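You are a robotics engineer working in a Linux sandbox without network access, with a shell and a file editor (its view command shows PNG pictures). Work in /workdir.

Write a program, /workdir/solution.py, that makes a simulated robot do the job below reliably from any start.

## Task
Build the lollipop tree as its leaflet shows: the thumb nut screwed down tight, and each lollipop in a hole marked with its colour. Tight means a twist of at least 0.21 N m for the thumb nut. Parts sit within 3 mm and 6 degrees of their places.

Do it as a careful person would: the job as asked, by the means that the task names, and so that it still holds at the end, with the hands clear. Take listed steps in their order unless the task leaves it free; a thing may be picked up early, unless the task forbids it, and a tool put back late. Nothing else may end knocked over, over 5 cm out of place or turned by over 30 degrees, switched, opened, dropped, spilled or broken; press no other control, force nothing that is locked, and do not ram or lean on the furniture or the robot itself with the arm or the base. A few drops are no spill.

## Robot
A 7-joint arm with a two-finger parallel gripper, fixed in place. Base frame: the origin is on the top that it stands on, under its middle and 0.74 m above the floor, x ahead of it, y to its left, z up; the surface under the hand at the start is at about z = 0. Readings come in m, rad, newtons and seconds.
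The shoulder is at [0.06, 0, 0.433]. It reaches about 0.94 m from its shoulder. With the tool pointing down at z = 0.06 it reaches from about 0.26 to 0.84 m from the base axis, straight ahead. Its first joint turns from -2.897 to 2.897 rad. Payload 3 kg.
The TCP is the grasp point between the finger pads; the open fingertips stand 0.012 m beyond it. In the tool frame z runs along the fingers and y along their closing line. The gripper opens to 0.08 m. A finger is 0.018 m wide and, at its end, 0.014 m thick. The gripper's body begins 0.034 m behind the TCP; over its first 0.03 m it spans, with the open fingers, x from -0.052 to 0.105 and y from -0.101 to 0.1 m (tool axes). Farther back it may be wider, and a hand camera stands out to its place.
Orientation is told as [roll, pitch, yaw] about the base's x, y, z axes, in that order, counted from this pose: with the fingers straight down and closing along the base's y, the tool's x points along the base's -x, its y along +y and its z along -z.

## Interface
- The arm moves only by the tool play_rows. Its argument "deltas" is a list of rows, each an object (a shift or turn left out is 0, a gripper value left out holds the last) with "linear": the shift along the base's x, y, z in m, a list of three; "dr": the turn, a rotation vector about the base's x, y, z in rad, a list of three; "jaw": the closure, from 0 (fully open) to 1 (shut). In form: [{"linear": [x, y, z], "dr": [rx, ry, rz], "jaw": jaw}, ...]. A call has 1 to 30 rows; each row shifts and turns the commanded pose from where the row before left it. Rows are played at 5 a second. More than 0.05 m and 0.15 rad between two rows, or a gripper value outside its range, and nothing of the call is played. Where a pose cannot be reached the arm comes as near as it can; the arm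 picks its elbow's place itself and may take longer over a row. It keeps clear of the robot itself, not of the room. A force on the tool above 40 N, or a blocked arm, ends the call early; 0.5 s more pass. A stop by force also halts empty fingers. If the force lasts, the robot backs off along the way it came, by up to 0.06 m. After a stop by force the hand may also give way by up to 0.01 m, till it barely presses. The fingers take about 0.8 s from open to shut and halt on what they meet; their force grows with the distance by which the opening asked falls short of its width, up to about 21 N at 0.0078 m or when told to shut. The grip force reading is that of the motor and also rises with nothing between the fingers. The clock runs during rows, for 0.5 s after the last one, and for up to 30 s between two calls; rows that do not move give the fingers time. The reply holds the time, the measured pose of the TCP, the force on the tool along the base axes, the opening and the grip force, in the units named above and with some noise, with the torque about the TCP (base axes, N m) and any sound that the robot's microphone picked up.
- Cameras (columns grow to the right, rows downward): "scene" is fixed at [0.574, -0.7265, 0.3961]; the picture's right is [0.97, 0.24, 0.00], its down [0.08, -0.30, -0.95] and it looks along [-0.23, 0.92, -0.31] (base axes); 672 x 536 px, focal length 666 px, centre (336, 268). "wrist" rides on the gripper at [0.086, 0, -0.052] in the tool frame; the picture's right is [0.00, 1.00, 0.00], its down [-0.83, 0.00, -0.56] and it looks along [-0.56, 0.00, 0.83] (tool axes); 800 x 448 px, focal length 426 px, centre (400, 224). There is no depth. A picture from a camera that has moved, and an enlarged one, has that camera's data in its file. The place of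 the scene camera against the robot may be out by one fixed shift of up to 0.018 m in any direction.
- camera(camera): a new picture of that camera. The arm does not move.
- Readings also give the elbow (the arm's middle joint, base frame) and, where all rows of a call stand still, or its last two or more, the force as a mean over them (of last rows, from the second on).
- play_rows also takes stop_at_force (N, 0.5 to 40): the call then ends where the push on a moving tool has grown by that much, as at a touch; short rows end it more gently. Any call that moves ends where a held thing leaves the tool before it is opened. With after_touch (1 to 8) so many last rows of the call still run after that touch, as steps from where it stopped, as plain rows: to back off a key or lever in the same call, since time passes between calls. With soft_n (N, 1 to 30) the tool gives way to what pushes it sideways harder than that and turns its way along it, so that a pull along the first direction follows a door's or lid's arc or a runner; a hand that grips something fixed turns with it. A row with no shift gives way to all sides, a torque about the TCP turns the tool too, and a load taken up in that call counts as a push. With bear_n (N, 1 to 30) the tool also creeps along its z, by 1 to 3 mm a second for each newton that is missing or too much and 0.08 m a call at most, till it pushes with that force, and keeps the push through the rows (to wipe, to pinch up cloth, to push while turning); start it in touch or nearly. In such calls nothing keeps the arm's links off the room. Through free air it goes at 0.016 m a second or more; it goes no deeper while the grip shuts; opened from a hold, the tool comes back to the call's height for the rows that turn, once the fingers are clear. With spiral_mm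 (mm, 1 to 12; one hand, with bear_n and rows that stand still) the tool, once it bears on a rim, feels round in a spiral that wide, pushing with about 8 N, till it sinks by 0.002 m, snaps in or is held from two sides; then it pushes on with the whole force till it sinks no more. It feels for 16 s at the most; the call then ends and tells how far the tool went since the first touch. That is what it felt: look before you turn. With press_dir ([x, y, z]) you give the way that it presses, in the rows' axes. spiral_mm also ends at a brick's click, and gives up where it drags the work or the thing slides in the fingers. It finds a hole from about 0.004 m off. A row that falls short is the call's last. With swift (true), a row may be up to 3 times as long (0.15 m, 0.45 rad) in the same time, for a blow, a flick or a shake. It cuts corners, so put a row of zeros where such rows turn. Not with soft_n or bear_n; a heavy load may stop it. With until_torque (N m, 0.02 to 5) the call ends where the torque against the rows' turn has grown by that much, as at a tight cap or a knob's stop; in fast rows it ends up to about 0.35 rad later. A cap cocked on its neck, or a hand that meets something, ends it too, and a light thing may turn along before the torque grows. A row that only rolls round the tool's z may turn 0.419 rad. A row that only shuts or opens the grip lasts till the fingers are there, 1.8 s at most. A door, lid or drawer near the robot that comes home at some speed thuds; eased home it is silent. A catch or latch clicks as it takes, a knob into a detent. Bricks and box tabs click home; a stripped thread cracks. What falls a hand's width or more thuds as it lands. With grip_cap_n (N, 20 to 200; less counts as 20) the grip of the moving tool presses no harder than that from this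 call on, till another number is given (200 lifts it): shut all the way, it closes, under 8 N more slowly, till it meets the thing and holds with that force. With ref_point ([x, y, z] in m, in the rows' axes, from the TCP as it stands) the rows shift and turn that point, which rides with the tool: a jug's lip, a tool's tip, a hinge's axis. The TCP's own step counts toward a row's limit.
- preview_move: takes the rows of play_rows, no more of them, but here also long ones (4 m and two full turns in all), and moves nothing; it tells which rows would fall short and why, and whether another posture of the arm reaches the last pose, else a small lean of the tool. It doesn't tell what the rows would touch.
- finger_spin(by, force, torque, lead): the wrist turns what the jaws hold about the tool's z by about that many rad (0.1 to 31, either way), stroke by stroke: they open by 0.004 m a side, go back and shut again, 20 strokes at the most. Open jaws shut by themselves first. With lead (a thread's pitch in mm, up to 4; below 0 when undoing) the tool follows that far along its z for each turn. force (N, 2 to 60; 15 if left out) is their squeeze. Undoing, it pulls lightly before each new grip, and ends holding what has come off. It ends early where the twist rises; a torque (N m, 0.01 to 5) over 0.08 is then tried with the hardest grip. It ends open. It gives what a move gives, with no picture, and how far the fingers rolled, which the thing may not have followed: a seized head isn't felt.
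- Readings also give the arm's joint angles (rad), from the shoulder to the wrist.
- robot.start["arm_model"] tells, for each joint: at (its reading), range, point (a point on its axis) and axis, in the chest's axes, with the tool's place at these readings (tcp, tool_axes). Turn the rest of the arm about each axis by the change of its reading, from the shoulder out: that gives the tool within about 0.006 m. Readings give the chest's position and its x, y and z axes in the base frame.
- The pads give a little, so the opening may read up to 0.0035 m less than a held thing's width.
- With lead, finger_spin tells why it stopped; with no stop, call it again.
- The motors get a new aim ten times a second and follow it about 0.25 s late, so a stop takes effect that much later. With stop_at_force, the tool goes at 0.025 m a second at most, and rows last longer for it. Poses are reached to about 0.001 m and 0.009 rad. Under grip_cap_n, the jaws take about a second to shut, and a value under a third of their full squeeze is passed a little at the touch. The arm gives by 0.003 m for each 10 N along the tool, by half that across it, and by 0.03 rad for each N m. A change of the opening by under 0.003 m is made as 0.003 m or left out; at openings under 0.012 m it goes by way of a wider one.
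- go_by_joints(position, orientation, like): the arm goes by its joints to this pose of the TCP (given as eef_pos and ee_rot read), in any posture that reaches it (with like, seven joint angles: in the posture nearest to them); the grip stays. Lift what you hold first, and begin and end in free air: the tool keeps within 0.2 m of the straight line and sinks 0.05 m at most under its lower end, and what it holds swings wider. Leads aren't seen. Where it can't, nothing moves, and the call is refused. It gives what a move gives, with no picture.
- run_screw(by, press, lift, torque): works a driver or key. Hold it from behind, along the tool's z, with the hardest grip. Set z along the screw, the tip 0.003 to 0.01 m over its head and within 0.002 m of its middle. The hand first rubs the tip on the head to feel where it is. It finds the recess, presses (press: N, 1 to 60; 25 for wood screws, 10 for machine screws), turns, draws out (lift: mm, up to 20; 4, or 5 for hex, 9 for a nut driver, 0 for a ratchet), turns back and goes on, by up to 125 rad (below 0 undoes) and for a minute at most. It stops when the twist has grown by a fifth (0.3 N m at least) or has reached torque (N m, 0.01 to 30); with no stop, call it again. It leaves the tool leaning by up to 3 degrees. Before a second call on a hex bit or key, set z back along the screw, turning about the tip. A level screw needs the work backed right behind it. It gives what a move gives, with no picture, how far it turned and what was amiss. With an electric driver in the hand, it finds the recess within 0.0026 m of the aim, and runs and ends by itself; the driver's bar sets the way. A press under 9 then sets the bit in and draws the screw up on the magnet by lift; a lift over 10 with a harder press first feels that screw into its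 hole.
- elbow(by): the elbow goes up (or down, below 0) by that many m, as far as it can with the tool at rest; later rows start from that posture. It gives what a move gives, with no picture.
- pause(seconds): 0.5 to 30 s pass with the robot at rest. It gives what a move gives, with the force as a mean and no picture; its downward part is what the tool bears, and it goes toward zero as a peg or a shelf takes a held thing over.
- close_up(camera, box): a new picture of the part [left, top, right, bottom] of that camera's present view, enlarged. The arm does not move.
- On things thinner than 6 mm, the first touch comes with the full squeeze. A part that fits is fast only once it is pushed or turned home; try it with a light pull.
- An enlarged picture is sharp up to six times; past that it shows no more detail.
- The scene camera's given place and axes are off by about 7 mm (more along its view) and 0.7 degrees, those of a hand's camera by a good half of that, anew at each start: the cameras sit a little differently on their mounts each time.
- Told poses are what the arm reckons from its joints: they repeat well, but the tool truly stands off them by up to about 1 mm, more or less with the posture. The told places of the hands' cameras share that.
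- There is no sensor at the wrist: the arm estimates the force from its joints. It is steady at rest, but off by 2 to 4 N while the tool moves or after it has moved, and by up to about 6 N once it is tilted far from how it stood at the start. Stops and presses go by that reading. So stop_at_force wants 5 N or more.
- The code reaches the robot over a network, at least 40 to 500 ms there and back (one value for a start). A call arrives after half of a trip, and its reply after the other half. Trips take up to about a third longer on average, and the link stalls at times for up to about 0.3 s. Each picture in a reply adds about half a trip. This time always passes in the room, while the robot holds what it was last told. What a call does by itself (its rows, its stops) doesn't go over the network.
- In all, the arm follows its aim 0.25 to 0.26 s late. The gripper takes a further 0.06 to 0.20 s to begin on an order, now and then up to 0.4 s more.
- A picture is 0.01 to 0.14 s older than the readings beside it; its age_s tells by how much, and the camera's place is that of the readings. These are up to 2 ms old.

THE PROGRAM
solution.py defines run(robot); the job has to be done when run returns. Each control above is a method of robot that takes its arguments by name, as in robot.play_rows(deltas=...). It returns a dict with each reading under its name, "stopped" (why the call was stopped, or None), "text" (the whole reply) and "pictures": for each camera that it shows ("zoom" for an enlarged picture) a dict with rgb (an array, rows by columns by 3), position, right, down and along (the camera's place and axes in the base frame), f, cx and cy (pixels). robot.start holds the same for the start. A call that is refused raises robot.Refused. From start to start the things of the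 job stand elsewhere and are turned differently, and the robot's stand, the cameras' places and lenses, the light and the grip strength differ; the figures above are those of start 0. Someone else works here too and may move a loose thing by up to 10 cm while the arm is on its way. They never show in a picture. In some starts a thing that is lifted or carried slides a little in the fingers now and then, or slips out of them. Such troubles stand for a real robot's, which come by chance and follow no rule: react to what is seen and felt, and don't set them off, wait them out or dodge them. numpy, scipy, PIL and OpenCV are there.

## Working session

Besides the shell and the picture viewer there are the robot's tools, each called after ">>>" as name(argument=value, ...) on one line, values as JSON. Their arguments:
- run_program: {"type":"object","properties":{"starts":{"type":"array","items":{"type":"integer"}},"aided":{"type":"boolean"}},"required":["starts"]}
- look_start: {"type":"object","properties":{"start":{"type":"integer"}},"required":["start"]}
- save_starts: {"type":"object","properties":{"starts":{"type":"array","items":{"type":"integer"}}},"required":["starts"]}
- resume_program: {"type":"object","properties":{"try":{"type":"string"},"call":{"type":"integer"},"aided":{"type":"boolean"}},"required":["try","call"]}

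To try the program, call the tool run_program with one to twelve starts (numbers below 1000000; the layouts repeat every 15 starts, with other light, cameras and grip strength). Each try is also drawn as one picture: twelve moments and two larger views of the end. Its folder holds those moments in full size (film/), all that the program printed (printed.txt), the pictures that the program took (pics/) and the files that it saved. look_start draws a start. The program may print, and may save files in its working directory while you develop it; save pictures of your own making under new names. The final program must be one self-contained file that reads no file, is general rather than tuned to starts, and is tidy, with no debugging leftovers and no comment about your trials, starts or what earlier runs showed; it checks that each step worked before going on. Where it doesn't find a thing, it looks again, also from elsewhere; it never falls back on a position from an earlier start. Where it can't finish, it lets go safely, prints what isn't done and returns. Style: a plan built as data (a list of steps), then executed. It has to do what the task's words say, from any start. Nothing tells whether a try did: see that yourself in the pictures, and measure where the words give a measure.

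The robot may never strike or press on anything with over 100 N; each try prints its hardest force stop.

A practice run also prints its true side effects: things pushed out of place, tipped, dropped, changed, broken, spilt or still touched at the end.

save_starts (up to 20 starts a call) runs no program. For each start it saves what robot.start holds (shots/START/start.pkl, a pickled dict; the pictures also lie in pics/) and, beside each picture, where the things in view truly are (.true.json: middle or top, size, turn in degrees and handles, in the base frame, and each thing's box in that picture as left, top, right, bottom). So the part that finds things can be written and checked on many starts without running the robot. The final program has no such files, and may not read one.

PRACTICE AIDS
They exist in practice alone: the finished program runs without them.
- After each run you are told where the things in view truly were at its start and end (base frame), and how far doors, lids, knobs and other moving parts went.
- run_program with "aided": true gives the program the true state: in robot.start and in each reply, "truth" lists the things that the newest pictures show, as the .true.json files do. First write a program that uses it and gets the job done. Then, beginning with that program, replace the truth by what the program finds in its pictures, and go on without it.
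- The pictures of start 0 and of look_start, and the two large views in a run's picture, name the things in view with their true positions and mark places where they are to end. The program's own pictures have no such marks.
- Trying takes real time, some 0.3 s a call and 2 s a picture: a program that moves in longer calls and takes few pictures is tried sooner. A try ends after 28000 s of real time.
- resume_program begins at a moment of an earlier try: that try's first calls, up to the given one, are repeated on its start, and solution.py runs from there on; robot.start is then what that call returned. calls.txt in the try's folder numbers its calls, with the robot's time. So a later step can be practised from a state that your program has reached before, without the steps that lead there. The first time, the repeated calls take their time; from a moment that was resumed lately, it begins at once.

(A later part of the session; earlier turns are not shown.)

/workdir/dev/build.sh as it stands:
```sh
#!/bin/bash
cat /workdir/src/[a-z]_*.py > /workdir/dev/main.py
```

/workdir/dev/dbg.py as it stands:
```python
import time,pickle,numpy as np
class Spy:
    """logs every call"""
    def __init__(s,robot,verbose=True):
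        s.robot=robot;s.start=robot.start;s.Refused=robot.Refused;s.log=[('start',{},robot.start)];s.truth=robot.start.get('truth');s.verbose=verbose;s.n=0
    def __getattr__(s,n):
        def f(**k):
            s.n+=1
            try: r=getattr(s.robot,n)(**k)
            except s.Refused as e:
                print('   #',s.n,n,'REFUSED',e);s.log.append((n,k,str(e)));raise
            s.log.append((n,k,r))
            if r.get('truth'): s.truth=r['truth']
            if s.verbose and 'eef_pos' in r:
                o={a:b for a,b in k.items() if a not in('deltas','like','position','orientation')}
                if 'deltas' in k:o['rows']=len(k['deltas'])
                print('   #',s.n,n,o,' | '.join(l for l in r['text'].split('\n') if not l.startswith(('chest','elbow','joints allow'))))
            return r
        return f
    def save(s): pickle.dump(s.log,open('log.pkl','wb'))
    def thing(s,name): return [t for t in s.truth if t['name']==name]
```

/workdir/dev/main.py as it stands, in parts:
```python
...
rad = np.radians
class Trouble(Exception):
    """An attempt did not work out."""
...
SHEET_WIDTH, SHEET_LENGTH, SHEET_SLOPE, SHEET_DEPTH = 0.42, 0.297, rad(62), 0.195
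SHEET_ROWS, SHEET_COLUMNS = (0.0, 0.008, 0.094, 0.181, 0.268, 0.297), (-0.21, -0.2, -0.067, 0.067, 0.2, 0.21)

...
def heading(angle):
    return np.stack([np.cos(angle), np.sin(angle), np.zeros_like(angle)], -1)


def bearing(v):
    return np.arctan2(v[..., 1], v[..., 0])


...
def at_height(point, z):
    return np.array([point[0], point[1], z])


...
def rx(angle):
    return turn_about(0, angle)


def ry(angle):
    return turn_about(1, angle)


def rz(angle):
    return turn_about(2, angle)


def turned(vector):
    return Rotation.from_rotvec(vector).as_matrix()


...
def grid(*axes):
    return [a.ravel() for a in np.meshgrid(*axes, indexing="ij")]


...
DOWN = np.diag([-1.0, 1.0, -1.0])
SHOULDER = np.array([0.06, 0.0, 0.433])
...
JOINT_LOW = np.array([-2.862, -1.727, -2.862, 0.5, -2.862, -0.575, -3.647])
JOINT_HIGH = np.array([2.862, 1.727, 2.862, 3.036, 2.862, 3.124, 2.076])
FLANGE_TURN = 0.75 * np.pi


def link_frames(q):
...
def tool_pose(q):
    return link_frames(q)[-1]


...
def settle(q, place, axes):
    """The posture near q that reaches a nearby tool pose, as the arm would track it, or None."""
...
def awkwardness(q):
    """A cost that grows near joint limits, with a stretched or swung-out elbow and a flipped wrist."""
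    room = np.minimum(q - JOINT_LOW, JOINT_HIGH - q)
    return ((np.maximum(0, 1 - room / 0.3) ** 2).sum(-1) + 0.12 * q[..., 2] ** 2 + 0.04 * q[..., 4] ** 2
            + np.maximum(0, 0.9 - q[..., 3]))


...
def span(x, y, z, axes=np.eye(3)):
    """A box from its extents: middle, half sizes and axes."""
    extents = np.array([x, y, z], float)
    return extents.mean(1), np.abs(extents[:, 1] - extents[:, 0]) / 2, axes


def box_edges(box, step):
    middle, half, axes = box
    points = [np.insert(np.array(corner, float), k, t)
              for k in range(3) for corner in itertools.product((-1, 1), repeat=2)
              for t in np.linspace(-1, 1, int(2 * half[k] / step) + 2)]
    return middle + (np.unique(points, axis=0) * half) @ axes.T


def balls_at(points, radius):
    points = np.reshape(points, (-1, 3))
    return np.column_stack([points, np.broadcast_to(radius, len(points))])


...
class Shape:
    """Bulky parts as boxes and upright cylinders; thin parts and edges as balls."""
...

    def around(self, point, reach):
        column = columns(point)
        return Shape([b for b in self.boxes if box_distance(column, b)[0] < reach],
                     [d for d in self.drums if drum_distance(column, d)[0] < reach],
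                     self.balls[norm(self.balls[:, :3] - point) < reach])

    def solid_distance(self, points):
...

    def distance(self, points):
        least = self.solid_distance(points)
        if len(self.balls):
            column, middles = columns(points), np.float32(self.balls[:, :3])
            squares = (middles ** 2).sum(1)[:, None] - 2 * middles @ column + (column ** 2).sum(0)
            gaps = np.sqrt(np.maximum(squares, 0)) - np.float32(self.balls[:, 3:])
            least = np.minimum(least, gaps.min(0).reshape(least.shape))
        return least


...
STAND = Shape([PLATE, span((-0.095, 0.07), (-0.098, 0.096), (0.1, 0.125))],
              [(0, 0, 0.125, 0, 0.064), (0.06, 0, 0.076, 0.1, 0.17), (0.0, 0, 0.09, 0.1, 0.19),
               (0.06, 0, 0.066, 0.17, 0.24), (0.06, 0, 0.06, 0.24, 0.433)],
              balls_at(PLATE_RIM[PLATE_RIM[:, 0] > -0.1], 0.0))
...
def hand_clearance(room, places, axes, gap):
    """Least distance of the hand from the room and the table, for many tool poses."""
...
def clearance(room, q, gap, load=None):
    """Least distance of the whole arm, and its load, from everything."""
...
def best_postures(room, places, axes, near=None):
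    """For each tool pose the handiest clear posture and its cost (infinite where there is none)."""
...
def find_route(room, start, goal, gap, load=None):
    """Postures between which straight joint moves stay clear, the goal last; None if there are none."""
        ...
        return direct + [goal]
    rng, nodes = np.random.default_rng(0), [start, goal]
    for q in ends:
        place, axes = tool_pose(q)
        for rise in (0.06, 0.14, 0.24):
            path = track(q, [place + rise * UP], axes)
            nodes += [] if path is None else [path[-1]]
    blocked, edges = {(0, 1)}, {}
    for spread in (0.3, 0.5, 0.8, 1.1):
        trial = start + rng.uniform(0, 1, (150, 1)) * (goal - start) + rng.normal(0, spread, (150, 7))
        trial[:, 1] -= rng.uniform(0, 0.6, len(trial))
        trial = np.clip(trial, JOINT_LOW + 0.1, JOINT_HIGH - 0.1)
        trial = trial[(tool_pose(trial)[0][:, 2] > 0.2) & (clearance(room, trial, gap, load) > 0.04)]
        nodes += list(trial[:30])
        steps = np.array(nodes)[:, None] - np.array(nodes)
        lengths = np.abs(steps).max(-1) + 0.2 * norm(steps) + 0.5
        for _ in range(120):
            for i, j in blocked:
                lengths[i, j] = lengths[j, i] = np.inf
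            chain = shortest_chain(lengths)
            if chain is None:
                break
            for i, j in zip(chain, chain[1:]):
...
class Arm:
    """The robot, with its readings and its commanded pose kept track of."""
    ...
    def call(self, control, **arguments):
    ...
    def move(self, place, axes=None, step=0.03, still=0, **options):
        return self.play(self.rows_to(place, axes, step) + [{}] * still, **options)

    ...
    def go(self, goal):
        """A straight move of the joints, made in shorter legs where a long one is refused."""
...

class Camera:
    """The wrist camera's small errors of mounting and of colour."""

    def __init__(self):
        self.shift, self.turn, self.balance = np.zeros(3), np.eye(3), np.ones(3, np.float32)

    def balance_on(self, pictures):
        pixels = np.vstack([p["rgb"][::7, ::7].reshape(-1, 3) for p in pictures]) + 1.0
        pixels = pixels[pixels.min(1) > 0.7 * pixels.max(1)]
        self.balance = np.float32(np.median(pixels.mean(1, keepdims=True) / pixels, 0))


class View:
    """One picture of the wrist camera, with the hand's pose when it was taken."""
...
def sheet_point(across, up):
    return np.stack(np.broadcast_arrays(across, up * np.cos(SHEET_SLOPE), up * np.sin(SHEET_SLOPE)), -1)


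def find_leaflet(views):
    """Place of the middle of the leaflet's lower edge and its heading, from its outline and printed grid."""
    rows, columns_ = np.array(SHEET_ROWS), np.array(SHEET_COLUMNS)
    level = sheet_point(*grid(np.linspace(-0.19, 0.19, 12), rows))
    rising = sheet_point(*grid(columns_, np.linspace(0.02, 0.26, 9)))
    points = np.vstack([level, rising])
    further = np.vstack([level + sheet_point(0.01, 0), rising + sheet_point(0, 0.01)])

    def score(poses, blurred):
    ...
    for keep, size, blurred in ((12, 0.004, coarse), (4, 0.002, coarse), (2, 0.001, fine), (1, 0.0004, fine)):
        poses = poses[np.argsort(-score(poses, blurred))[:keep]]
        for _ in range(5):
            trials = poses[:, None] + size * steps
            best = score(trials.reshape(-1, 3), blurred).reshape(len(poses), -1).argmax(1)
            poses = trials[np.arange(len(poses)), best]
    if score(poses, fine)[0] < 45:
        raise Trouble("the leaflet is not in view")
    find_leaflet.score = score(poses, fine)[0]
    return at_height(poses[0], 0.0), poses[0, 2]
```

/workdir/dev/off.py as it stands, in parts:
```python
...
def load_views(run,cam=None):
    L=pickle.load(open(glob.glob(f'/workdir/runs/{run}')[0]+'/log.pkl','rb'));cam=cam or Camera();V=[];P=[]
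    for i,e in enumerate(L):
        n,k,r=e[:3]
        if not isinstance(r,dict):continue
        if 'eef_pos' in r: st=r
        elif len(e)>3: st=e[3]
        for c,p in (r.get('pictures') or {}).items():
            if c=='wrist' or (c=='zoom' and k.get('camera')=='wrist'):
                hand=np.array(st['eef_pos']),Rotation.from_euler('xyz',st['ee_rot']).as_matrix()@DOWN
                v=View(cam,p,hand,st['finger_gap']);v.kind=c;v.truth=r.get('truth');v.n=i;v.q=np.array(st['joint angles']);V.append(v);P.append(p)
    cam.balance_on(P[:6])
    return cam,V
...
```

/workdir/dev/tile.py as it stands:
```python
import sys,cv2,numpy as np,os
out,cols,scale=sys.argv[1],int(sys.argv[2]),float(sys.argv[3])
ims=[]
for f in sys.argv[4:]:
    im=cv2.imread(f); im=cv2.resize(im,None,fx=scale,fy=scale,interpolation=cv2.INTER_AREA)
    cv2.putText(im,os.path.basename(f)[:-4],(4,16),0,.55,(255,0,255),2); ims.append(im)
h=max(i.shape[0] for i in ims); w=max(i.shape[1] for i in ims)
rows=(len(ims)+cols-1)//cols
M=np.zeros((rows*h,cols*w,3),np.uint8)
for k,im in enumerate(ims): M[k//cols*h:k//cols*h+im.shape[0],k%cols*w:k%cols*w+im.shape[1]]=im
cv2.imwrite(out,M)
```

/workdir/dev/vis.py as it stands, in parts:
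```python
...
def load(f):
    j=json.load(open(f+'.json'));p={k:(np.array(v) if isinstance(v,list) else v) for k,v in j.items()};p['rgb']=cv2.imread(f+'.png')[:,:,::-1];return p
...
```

View /workdir/start0/pics/000_scene.png

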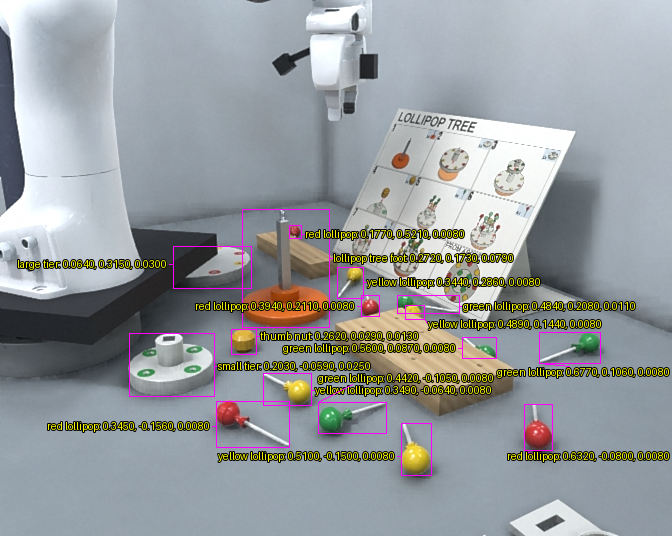

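```bash
cd /workdir; python - <<'E'
import pickle,json,glob,numpy as np
np.set_printoptions(precision=3,suppress=True,linewidth=200)
for s in range(15):
    st=pickle.load(open(f'shots/{s}/start.pkl','rb'))
    print(s,np.array(st['eef_pos']),np.array(st['ee_rot']),np.array(st['joint angles']),np.array(st['elbow']), np.array(st['pictures']['scene']['position']))
print(st.keys())
print(open(glob.glob('shots/0/pics/*scene.true.json')[0]).read()[:1500])
E
ls shots/0/pics runs
```

```text
0 [0.331 0.305 0.288] [0. 0. 0.] [ 0.813 -0.169  0.033  2.684  0.009  0.627  0.838] [0.077 0.022 0.758] [ 0.574 -0.727  0.396]
1 [ 0.479 -0.074  0.352] [0. 0. 0.] [-0.052 -0.257 -0.122  2.573 -0.042  0.824 -0.141] [ 0.058 -0.01   0.759] [-0.175 -1.099  0.425]
2 [ 0.394 -0.283  0.28 ] [ 0.002  0.    -0.002] [-0.674 -0.066 -0.03   2.594 -0.002  0.614 -0.7  ] [ 0.106 -0.04   0.754] [-0.165 -1.026  0.444]
3 [ 0.431 -0.223  0.343] [0. 0. 0.] [ 0.243 -0.304 -0.791  2.553 -0.293  0.826 -0.323] [ 0.036 -0.066  0.752] [ 0.677 -0.909  0.522]
4 [ 0.5   -0.164  0.296] [ 0.     0.    -0.002] [-0.344 -0.017 -0.012  2.484  0.     0.675 -0.354] [ 0.132 -0.027  0.75 ] [-0.904 -0.345  0.503]
5 [ 0.478 -0.08   0.301] [0. 0. 0.] [ 0.26  -0.166 -0.459  2.618 -0.117  0.675 -0.103] [ 0.09  -0.03   0.757] [ 0.644 -0.937  0.541]
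6 [ 0.118 -0.439  0.319] [0.    0.    0.002] [-1.435 -0.141 -0.005  2.555 -0.002  0.728 -1.44 ] [ 0.065 -0.037  0.758] [ 0.117 -1.102  0.406]
7 [ 0.485 -0.003  0.261] [0. 0. 0.] [ 0.264 -0.052 -0.274  2.644 -0.026  0.55   0.012] [ 0.126 -0.005  0.753] [-0.347 -0.457  0.487]
8 [0.506 0.238 0.301] [0. 0. 0.] [ 0.478  0.066  0.012  2.356 -0.002  0.719  0.49 ] [0.151 0.048 0.743] [ 0.812 -0.771  0.466]
9 [ 0.007 -0.452  0.333] [0.002 0.    0.002] [-1.682 -0.133 -0.007  2.501 -0.002  0.775 -1.688] [ 0.055 -0.04   0.757] [-0.454 -1.271  0.473]
10 [0.489 0.18  0.261] [0. 0. 0.] [ 0.387  0.049  0.009  2.513 -0.002  0.579  0.398] [0.15  0.038 0.745] [ 0.44  -0.896  0.437]
11 [ 0.246 -0.36   0.34 ] [0.    0.    0.002] [-1.094 -0.297 -0.002  2.649  0.     0.789 -1.096] [0.054 0.012 0.759] [-0.358 -1.42   0.423]
12 [ 0.306 -0.293  0.254] [0.    0.    0.002] [-0.853 -0.141 -0.019  2.779 -0.005  0.504 -0.869] [ 0.083 -0.029  0.757] [ 0.005 -0.946  0.525]
13 [ 0.466 -0.076  0.351] [0. 0. 0.] [-0.103 -0.295 -0.084  2.615 -0.033  0.822 -0.162] [ 0.046 -0.006  0.759] [ 0.876 -0.79   0.329]
14 [ 0.238 -0.492  0.35 ] [ 0.     0.    -0.003] [-1.21   0.03  -0.014  2.257  0.     0.855 -1.222] [ 0.091 -0.086  0.747] [-1.167 -0.501  0.765]
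dict_keys(['stopped', 'text', 'clock', 'eef_pos', 'ee_rot', 'ft_force', 'moment', 'finger_gap', 'grip_force', 'joint angles', 'elbow', 'chest position', 'chest axes', 'pictures', 'arm_model'])
{"time_s": 0.0, "things": [{"name": "lollipop tree foot", "centre": [0.272, 0.173, 0.079], "size": [0.132, 0.132, 0.158], "yaw": -45.0, "tilt": 0, "foot_top_z": [0.0, 0.158], "box": [242, 209, 329, 327]}, {"name": "large tier", "centre": [0.064, 0.315, 0.03], "size": [0.18, 0.18, 0.06], "yaw": -45.0, "tilt": 0, "foot_top_z": [0.0, 0.06], "box": [173, 246, 251, 288]}, {"name": "small tier", "centre": [0.203, -0.059, 0.025], "size": [0.1, 0.1, 0.05], "yaw": -157.0, "tilt": 0, "foot_top_z": [0.0, 0.05], "box": [129, 333, 214, 396]}, {"name": "red lollipop", "centre": [0.632, -0.08, 0.008], "size": [0.027, 0.027, 0.094], "yaw": 28.0, "tilt": 82, "foot_top_z": [-0.014, 0.031], "box": [524, 404, 552, 450]}, {"name": "yellow lollipop", "centre": [0.344, 0.286, 0.008], "size": [0.027, 0.027, 0.094], "yaw": -159.0, "tilt": 82, "foot_top_z": [-0.014, 0.031], "box": [337, 267, 363, 298]}, {"name": "red lollipop", "centre": [0.345, -0.156, 0.008], "size": [0.027, 0.027, 0.094], "yaw": -81.0, "tilt": 82, "foot_top_z": [-0.014, 0.031], "box": [216, 401, 289, 447]}, {"name": "yellow lollipop", "centre": [0.51, -0.15, 0.008], "size": [0.027, 0.027, 0.094], "yaw": 44.0, "tilt": 82, "foot_top_z": [-0.014, 0.031], "box": [401, 423, 431, 475]}, {"name": "red lollipop", "centre": [0.394, 0.211, 0.008], "size": [0.027, 0.027, 0.094], "yaw": 43.0, "tilt": 82, "foot_top_z": [-0.014, 0.031], "box": [361, 295, 379, 316]}, {"name": "yellow lollipop", "centre": [0.489, 0.144, 0.008], "size": [0.027, 0.0
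runs:
002_start1
003_start0
004_start0
005_start8
006_start8
007_start8
008_start8
009_start8
010_start0
010_start1
010_start2
010_start3
010_start4
010_start5
010_start6
010_start7

shots/0/pics:
000_scene.json
000_scene.png
000_scene.true.json
000_wrist.json
000_wrist.png
000_wrist.true.json
```

```bash
cd /workdir; python - <<'E'
import pickle,json,glob,numpy as np,collections
from scipy.spatial.transform import Rotation
np.set_printoptions(precision=4,suppress=True,linewidth=200)
D=np.diag([-1.,1,-1])
for s in range(15):
    st=pickle.load(open(f'shots/{s}/start.pkl','rb'))
    p=st['pictures']['wrist'];R=Rotation.from_euler('xyz',st['ee_rot']).as_matrix()@D
    names=collections.Counter()
    for f in glob.glob(f'shots/{s}/pics/*.true.json'):
        c=collections.Counter(t['name'] for t in json.load(open(f))['things']); names|=c
    print(s,np.array(st['chest position']),R.T@(np.array(p['position'])-st['eef_pos']),R.T@np.array(p['along']),round(p['f'],1),p['rgb'].shape,[n for n in names if 'loll' not in n and 'tier' not in n and 'nut' not in n])
E
```

```text
0 [ 0.     -0.0001  0.4331] [ 0.0863 -0.0006 -0.051 ] [-0.5613 -0.0008  0.8276] 426.5 (448, 800, 3) []
1 [ 0.     -0.      0.4329] [ 0.0868  0.001  -0.0506] [-0.563   0.0019  0.8265] 426.5 (448, 800, 3) []
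2 [ 0.     -0.0002  0.4331] [ 0.0855 -0.0002 -0.051 ] [-0.5621 -0.001   0.8271] 426.5 (448, 800, 3) []
3 [-0.0001  0.0001  0.433 ] [ 0.0862 -0.0012 -0.0509] [-0.5634 -0.0011  0.8261] 426.5 (448, 800, 3) []
4 [ 0.0001 -0.      0.4329] [ 0.0867  0.0009 -0.0507] [-0.5635  0.0001  0.8262] 426.5 (448, 800, 3) []
5 [0.0001 0.0001 0.4331] [ 0.0869  0.0008 -0.0508] [-0.561   0.0008  0.8279] 426.5 (448, 800, 3) []
6 [-0.0002  0.0001  0.4332] [ 0.0856  0.0001 -0.0512] [-0.5643 -0.0008  0.8256] 426.5 (448, 800, 3) []
7 [ 0.0001 -0.0001  0.433 ] [ 0.0866 -0.0009 -0.051 ] [-0.5621 -0.0002  0.8271] 426.5 (448, 800, 3) []
8 [ 0.     -0.      0.4328] [ 0.0856 -0.0002 -0.051 ] [-0.5622 -0.0015  0.827 ] 426.5 (448, 800, 3) []
9 [0.    0.    0.433] [ 0.0872 -0.     -0.051 ] [-0.5624 -0.0012  0.8268] 426.5 (448, 800, 3) []
10 [-0.0001 -0.      0.433 ] [ 0.0867 -0.0009 -0.0506] [-0.5629  0.0005  0.8265] 426.5 (448, 800, 3) []
11 [0.0001 0.0001 0.4329] [ 0.0872 -0.0001 -0.0512] [-0.5625 -0.002   0.8268] 426.5 (448, 800, 3) []
12 [ 0.0001 -0.      0.433 ] [ 0.0871  0.0005 -0.0513] [-0.5631  0.0007  0.8264] 426.5 (448, 800, 3) []
13 [-0.      0.      0.4333] [ 0.0872 -0.0006 -0.0511] [-0.5615  0.0019  0.8275] 426.5 (448, 800, 3) []
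14 [-0.     -0.0002  0.4331] [ 0.0855  0.0005 -0.0512] [-0.562  -0.0006  0.8271] 426.5 (448, 800, 3) ['stepped side panel', 'side panel rest']
```

```bash
cd /workdir; python dev/tile.py dev/t.png 3 0.62 runs/010_start0/pics/*wrist*.png runs/010_start6/pics/*wrist*.png 2>&1; ls runs/010_start0/pics runs/010_start0
```

```text
runs/010_start0:
calls.txt
film
film.png
log.pkl
pics
printed.txt
solution.py

runs/010_start0/pics:
000_scene.json
000_scene.png
000_wrist.json
000_wrist.png
007_wrist.json
007_wrist.png
014_wrist.json
014_wrist.png
016_wrist.json
016_wrist.png
020_wrist.json
020_wrist.png
```

View /workdir/dev/t.png

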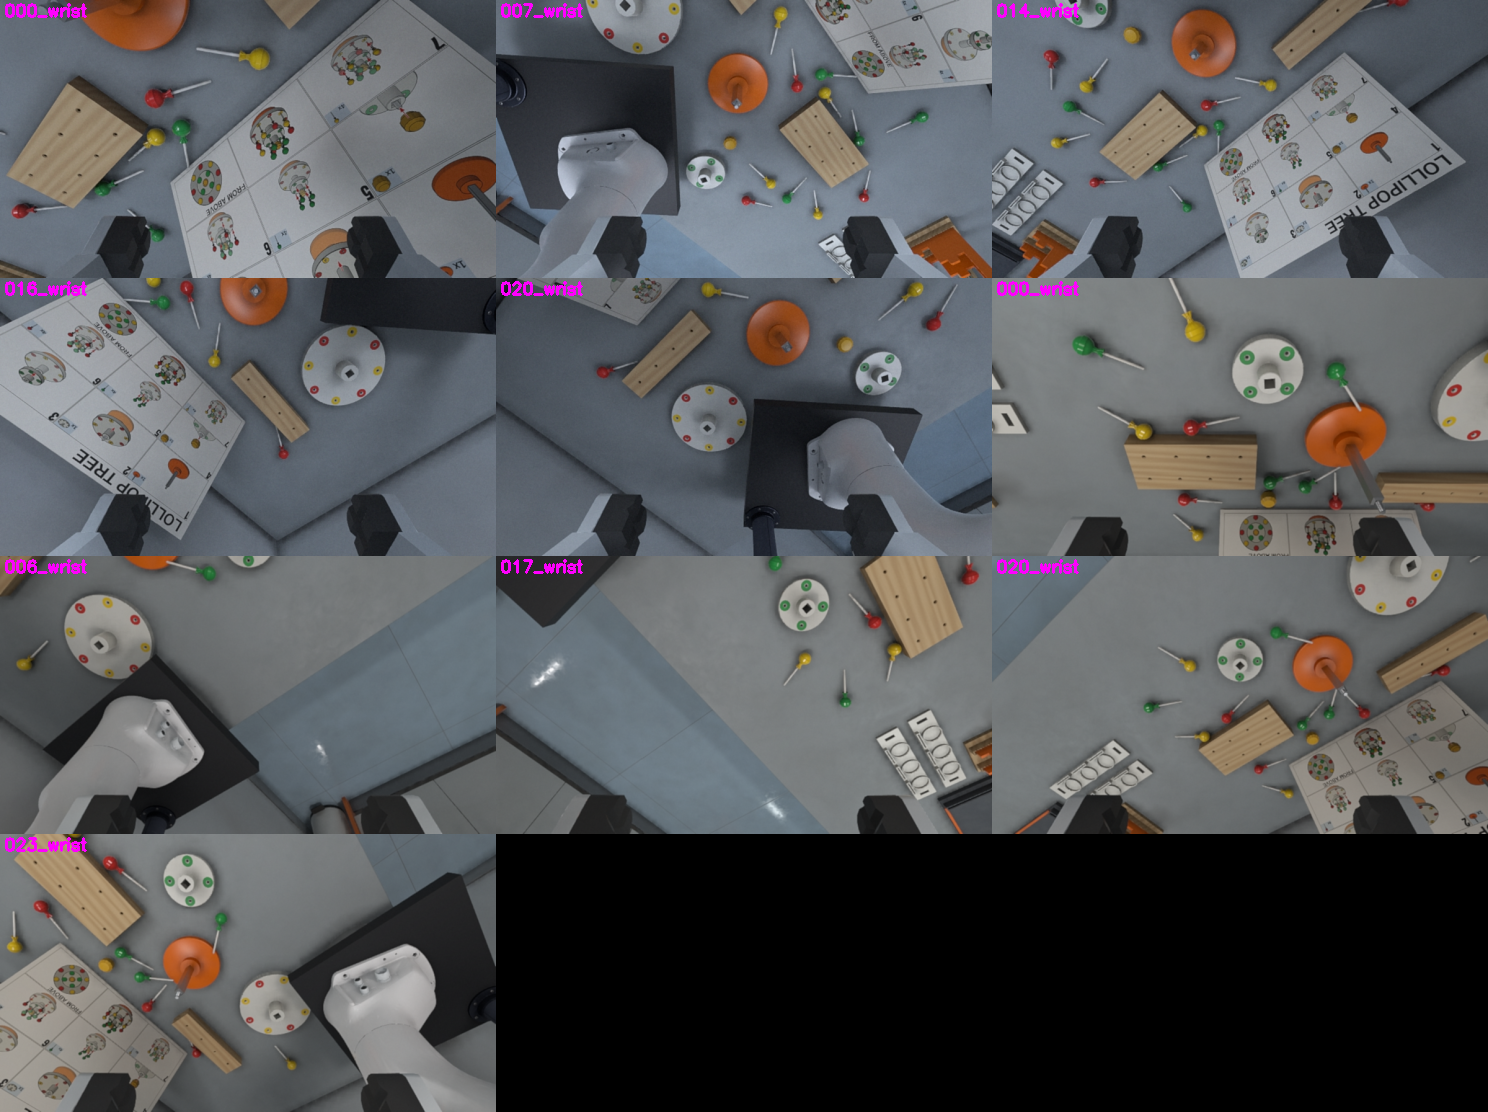

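```bash
cd /workdir; python - <<'E'
import re
p='src/b_arm.py';s=open(p).read()
s=s.replace('''    """A cost that grows near joint limits, with a stretched or swung-out elbow and a flipped wrist."""
    room = np.minimum(q - JOINT_LOW, JOINT_HIGH - q)
    return ((np.maximum(0, 1 - room / 0.3) ** 2).sum(-1) + 0.12 * q[..., 2] ** 2 + 0.04 * q[..., 4] ** 2
            + np.maximum(0, 0.9 - q[..., 3]))''','''    """A cost that grows near joint limits, with a stretched or swung-out elbow and a flipped wrist."""
    room = np.minimum(q - JOINT_LOW, JOINT_HIGH - q)
    return ((np.maximum(0, 1 - room / 0.3) ** 2).sum(-1) + 0.12 * q[..., 2] ** 2 + 0.04 * q[..., 4] ** 2
            + np.maximum(0, 0.9 - q[..., 3]) + np.maximum(0, -0.5 - q[..., 1]))''')
s=s.replace('''    for spread in (0.3, 0.5, 0.8, 1.1):
        trial = start + rng.uniform(0, 1, (150, 1)) * (goal - start) + rng.normal(0, spread, (150, 7))
        trial[:, 1] -= rng.uniform(0, 0.6, len(trial))
        trial = np.clip(trial, JOINT_LOW + 0.1, JOINT_HIGH - 0.1)
        trial = trial[(tool_pose(trial)[0][:, 2] > 0.2) & (clearance(room, trial, gap, load) > 0.04)]
        nodes += list(trial[:30])
''','''    for spread in (0.0, 0.15, 0.3, 0.6):
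        shares = np.clip(rng.uniform(-0.2, 1.2, (120, 2)), 0, 1)[:, [0, 0, 0, 0, 1, 1, 1]]
        trial = start + shares * (goal - start)
        trial[:, 1:4] += rng.uniform(0, 1, (len(trial), 1)) * (RAISED_ARM - trial[:, 1:4])
        trial = np.clip(trial + rng.normal(0, spread, trial.shape), JOINT_LOW + 0.1, JOINT_HIGH - 0.1)
        trial = trial[(tool_pose(trial)[0][:, 2] > 0.2) & (trial[:, 1] > -0.7)]
        nodes += list(trial[clearance(room, trial, gap, load) > 0.04][:25])
''')
s=s.replace('''FLANGE_TURN = 0.75 * np.pi
''','''FLANGE_TURN = 0.75 * np.pi
RAISED_ARM = np.array([-0.25, 0.0, 1.9])
''')
s=s.replace('''def box_edges(box, step):''','''def placed(box, place, axes):
    return place + axes @ box[0], box[1], axes @ box[2]


def box_edges(box, step):''')
s=s.replace('''    def around(self, point, reach):''','''    @staticmethod
    def edged(*boxes):
        return Shape(list(boxes), balls=balls_at(np.vstack([box_edges(box, 0.012) for box in boxes]), 0.0))

    def around(self, point, reach):''')
s=s.replace('''    def distance(self, points):''','''    def hides(self, eyes, points):
        """Whether a bulky part stands between eyes and points."""
        shares = np.linspace(0, 1, 40)[1:, None] ** 1.5
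        lines = points[..., None, :] + shares * (eyes - points)[..., None, :]
        return (self.solid_distance(lines) < 0).any(-1)

    def distance(self, points):''')
open(p,'w').write(s)
p='src/d_sight.py';s=open(p).read()
s=s.replace('''    find_leaflet.score = score(poses, fine)[0]
''','')
s=s.replace('''class Camera:
    """The wrist camera's small errors of mounting and of colour."""

    def __init__(self):
        self.shift''','''class Camera:
    """The wrist camera: its told place on the hand, and its small errors of mounting and of colour."""

    def __init__(self, picture, hand):
        self.seat = (np.array(picture["position"]) - hand[0]) @ hand[1]
        self.facing = hand[1].T @ np.column_stack([picture["right"], picture["down"], picture["along"]])
        self.shift''')
s=s.replace('''    def balance_on(self''','''    def hand_poses(self, eyes, axes):
        tool = axes @ self.facing.T
        return eyes - tool @ self.seat, tool

    def balance_on(self''')
s=s.replace('''def find_leaflet(views):''','''def leaflet_shape(place, yaw):
    """The leaflet on its easel, with the walls and the neighbouring work place that bound the bench."""
    top = sheet_point(0.0, SHEET_LENGTH)
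    front = sheet_point(0.0, SHEET_LENGTH / 2), np.array([SHEET_WIDTH / 2, SHEET_LENGTH / 2, 0.002]), rx(SHEET_SLOPE)
    filling = front[0] - 0.012 * front[2][:, 2], front[1] + (0, -0.008, 0.01), front[2]
    back = span((-SHEET_WIDTH / 2, SHEET_WIDTH / 2), (top[1] - 0.005, SHEET_DEPTH), (0, top[2]))
    bounds = (span((-3, 3), (SHEET_DEPTH, 1), (0, 3)), span((-2, -BENCH_SIDE), (-0.65, 1), (0, 3)),
              span((BENCH_SIDE, 2), (-0.65, 1), (0, 0.22)))
    front, back, *others = (placed(box, place, rz(yaw)) for box in (front, back, filling, *bounds))
    return Shape.edged(front) + Shape([back, *others])


def find_leaflet(views):''')
open(p,'w').write(s)
p='src/a_head.py';s=open(p).read()
s=s.replace('''SHEET_ROWS,''','''BENCH_SIDE = 0.58
SHEET_ROWS,''',1)
open(p,'w').write(s)
p='dev/off.py';s=open(p).read()
s=s.replace("cam=cam or Camera();V=[];P=[]","V=[];P=[]").replace("                v=View(cam","                cam=cam or Camera(p,hand)\n                v=View(cam")
open(p,'w').write(s)
E
cat > src/g_bench.py <<'E'


# ---------------------------------------------------------------- looking

def camera_axes(azimuth, tilt, roll):
    """Axes of a camera that looks down, leaning by tilt so that it looks toward azimuth."""
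    return rz(azimuth) @ ry(-tilt) @ rz(roll - azimuth) @ DOWN


class Bench:
    """What is known of the things on the table, and the means to look again."""

    def __init__(self, robot):
        self.arm = Arm(robot)
        self.camera = Camera(robot.start["pictures"]["wrist"], (self.arm.place, self.arm.axes))
        self.leaflet, self.fixtures = None, Shape()

    def picture(self):
        picture = self.arm.call("camera", camera="wrist")["pictures"]["wrist"]
        return View(self.camera, picture, (self.arm.place, self.arm.axes), self.arm.gap)

    def look_around(self):
        """Turns the hand on the spot, high over the table, until the leaflet is found."""
        arm, views = self.arm, []
        out = bearing(arm.place - SHOULDER)
        for reach, height in ((0.4, 0.46), (0.36, 0.56)):
            arm.move(at_height(SHOULDER + reach * heading(out), height), step=0.045)
            for wrist in (1.9, 0.63, -0.63, -1.9, -3.14):
                arm.go(np.append(arm.q[:6], wrist))
                views.append(self.picture())
            self.camera.balance_on([view.rgb for view in views])
            try:
                self.leaflet = find_leaflet(views)
            except Trouble:
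                continue
            self.fixtures = leaflet_shape(*self.leaflet)
            return views
        raise Trouble("the leaflet was not found")

    def look_at(self, room, target, distance, azimuth, tilt, roll, cost):
        """Takes a picture of the target from the handiest of the given sides."""
        axes = camera_axes(azimuth, tilt, roll)
        eyes = target - np.reshape(distance, (-1, 1)) * axes[..., 2]
        places, tools = self.camera.hand_poses(eyes, axes)
        free = hand_clearance(room + STAND, places, tools, self.arm.gap) > 0.025
        cost = np.where(free, cost, np.inf)
        order = np.argsort(cost)[:min(150, free.sum())]
        q, effort = best_postures(room, places[order], tools[order], self.arm.q)
        for k in np.argsort(effort + cost[order])[:min(4, np.isfinite(effort).sum())]:
            route = find_route(room, self.arm.q, q[k], self.arm.gap)
            if route:
                for posture in route:
                    self.arm.go(posture)
                return self.picture()
        raise Trouble("no free place to look from")

    def overview(self):
        """Pictures straight down that cover the table in front of the leaflet."""
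        place, yaw = self.leaflet
        room, views = self.fixtures + Shape([span((-2, 2), (-2, 2), (0, 0.19))]), []
        azimuth, tilt, roll = grid(rad(np.arange(0, 360, 45)), rad([0, 10, 20, 30]), yaw + rad(np.arange(0, 360, 30)))
        azimuth, tilt, roll = (a[(tilt > 0) | (azimuth == 0)] for a in (azimuth, tilt, roll))
        for across, ahead in ((-0.3, -0.36), (-0.3, -0.06), (0.03, -0.1), (0.36, -0.06), (0.36, -0.36), (0.03, -0.36)):
            target = place + rz(yaw) @ (across, ahead, 0)
            eyes = target - 0.44 * camera_axes(azimuth, tilt, roll)[..., 2]
            cost = 2 * tilt + 0.6 * np.abs(np.cos(roll - yaw)) + STAND.hides(eyes, target)
            try:
                views.append(self.look_at(room, target, 0.44, azimuth, tilt, roll, cost))
            except Trouble as trouble:
                print("skipped", across, ahead, trouble)
        return views
E
sed -i 's/def balance_on(self, pictures):/def balance_on(self, images):/; s/\[p\["rgb"\]\[::7, ::7\].reshape(-1, 3) for p in pictures\]/[image[::7, ::7].reshape(-1, 3) for image in images]/' src/d_sight.py
sed -i "s/cam.balance_on(P\[:6\])/cam.balance_on([p['rgb'] for p in P[:6]])/" dev/off.py
dev/build.sh
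cat > dev/fake.py <<'E'
"""kinematic stand-in for the robot, for testing motion planning offline"""
import sys; sys.path.insert(0,'/workdir/dev')
from main import *
import pickle
class Fake:
    class Refused(Exception): pass
    def __init__(s,n):
        s.start=pickle.load(open(f'/workdir/shots/{n}/start.pkl','rb'));s.q=np.array(s.start['joint angles']);s.gap=.08;s.trace=[s.q];s.n=0
    def reply(s):
        s.n+=1;p,R=tool_pose(s.q);s.trace.append(s.q)
        return {'eef_pos':p,'ee_rot':Rotation.from_matrix(R@DOWN).as_euler('xyz'),'joint angles':s.q,'finger_gap':s.gap,'ft_force':[0,0,0],'stopped':None,'text':''}
    def go_by_joints(s,position,orientation,like): s.q=np.array(like);return s.reply()
    def play_rows(s,deltas,**k):
        p,R=tool_pose(s.q)
        for r in deltas:
            p=p+r.get('linear',0);R=turned(r.get('dr',(0,0,0)))@R;s.q=settle(s.q,p,R)
            if 'jaw' in r:s.gap=.08*(1-r['jaw'])
        return s.reply()
    def camera(s,camera): return {'pictures':s.start['pictures']}
E
cat > /tmp/t1.py <<'E'
import sys; sys.path.insert(0,'/workdir/dev')
from fake import *
import time
np.set_printoptions(precision=2,suppress=True,linewidth=200)
for n,L in {0:(0.422,0.319,-45),2:(0.477,-0.218,-90),3:(0.567,0.176,-45),4:(0.532,-0.212,-135),6:(0.534,-0.271,-90),7:(0.608,-0.141,-135)}.items():
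    f=Fake(n);b=Bench(f);a=b.arm;out=bearing(a.place-SHOULDER)
    a.move(at_height(SHOULDER+.4*heading(out),.46),step=.045);a.go(np.append(a.q[:6],-3.14))
    b.leaflet=np.array([L[0],L[1],0]),rad(L[2]);b.fixtures=leaflet_shape(*b.leaflet)
    t=time.time();k=len(f.trace);V=b.overview();print(n,len(V),f.n,round(time.time()-t,1))
    if n in(0,4):print(np.array(f.trace[k-1:]))
    print('  tilt',np.array([np.degrees(np.arccos(-(v.hand[1]@b.camera.facing)[2,2])) for v in V]),'right.u',np.array([(v.hand[1]@b.camera.facing)[:,0]@heading(rad(L[2])) for v in V]))
E
python /tmp/t1.py
```

```text
0 6 16 1.2
[[ 0.81 -0.48  0.03  2.47  0.01  1.14 -3.14]
 [ 0.72 -0.21  0.32  2.4  -0.16  1.31 -2.29]
 [ 0.63  0.06  0.61  2.32 -0.34  1.47 -1.45]
 [ 0.54  0.33  0.91  2.24 -0.52  1.64 -0.6 ]
 [ 0.44  0.99  1.81  2.38 -0.74  1.84  0.46]
 [ 0.44  0.52  1.12  2.2  -0.74  1.84  0.46]
 [ 0.91  0.35  0.72  1.91 -0.59  1.5  -0.49]
 [ 0.92 -0.31  0.04  2.66 -0.68  1.03 -0.96]
 [ 0.39  0.12  0.02  2.07 -0.17  1.32 -0.19]
 [-0.13  0.55  0.    1.49  0.35  1.6   0.58]
 [-0.01  0.19 -0.58  2.05  0.2   1.53  0.1 ]
 [-0.32 -0.46  0.12  2.79  0.32  1.51  0.46]]
  tilt [ 0.26  0.26  0.26  0.26  0.26 10.  ] right.u [-0.   -0.   -0.   -0.   -0.   -0.01]
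2 6 13 0.9
  tilt [30. nan nan nan nan nan] right.u [ 0.  0. -0.  0. -0. -0.]
3 6 14 0.7
  tilt [10.02  0.67  0.67  0.67  0.68  0.67] right.u [-0.  0.  0. -0. -0.  0.]
4 6 15 0.7
[[-0.34 -0.48 -0.01  2.48 -0.    1.14 -3.14]
 [ 0.06 -0.17 -0.12  2.2  -0.    1.31 -2.18]
 [ 0.47  0.14 -0.22  1.93 -0.    1.48 -1.22]
 [ 0.87  0.45 -0.33  1.65  0.    1.64 -0.25]
 [ 0.48  0.42 -0.12  1.39 -0.07  1.7  -0.35]
 [ 0.25  0.92 -0.08  0.86 -0.27  1.86 -0.61]
 [-0.09  0.29 -0.17  1.78  0.22  1.35  0.28]
 [-0.43 -0.34 -0.26  2.7   0.71  0.84  1.17]
 [-1.52  0.1   0.08  2.16  0.48  1.3   0.69]
 [-1.81 -0.46 -0.19  2.73  0.14  1.43  0.34]
 [-0.8  -0.49 -0.    2.75 -0.    1.43 -0.02]
 [ 0.22 -0.53  0.18  2.78 -0.15  1.43 -0.37]]
  tilt [nan nan nan nan nan nan] right.u [ 0.  0. -0. -0.  0. -0.]
6 6 12 0.6
  tilt [20. nan nan nan nan nan] right.u [-0. -0. -0. -0.  0.  0.]
7 6 13 0.7
  tilt [nan nan nan nan 10. nan] right.u [-0.   -0.    0.    0.   -0.01  0.  ]/tmp/t1.py:11: RuntimeWarning: invalid value encountered in arccos
  print('  tilt',np.array([np.degrees(np.arccos(-(v.hand[1]@b.camera.facing)[2,2])) for v in V]),'right.u',np.array([(v.hand[1]@b.camera.facing)[:,0]@heading(rad(L[2])) for v in V]))
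```

```bash
cd /workdir; cat > solution.py <<'E'
import sys; sys.path.insert(0,'/workdir/dev')
from main import *
from dbg import Spy
import traceback
def run(robot):
    spy=Spy(robot,False)
    try: test(spy)
    except Exception: traceback.print_exc(file=sys.stdout)
    spy.save()
def test(spy):
    b=Bench(spy)
    v=b.look_around()
    print(b.leaflet,len(v))
    print(len(b.overview()),spy.n)
E
```

```text
(no output)
```

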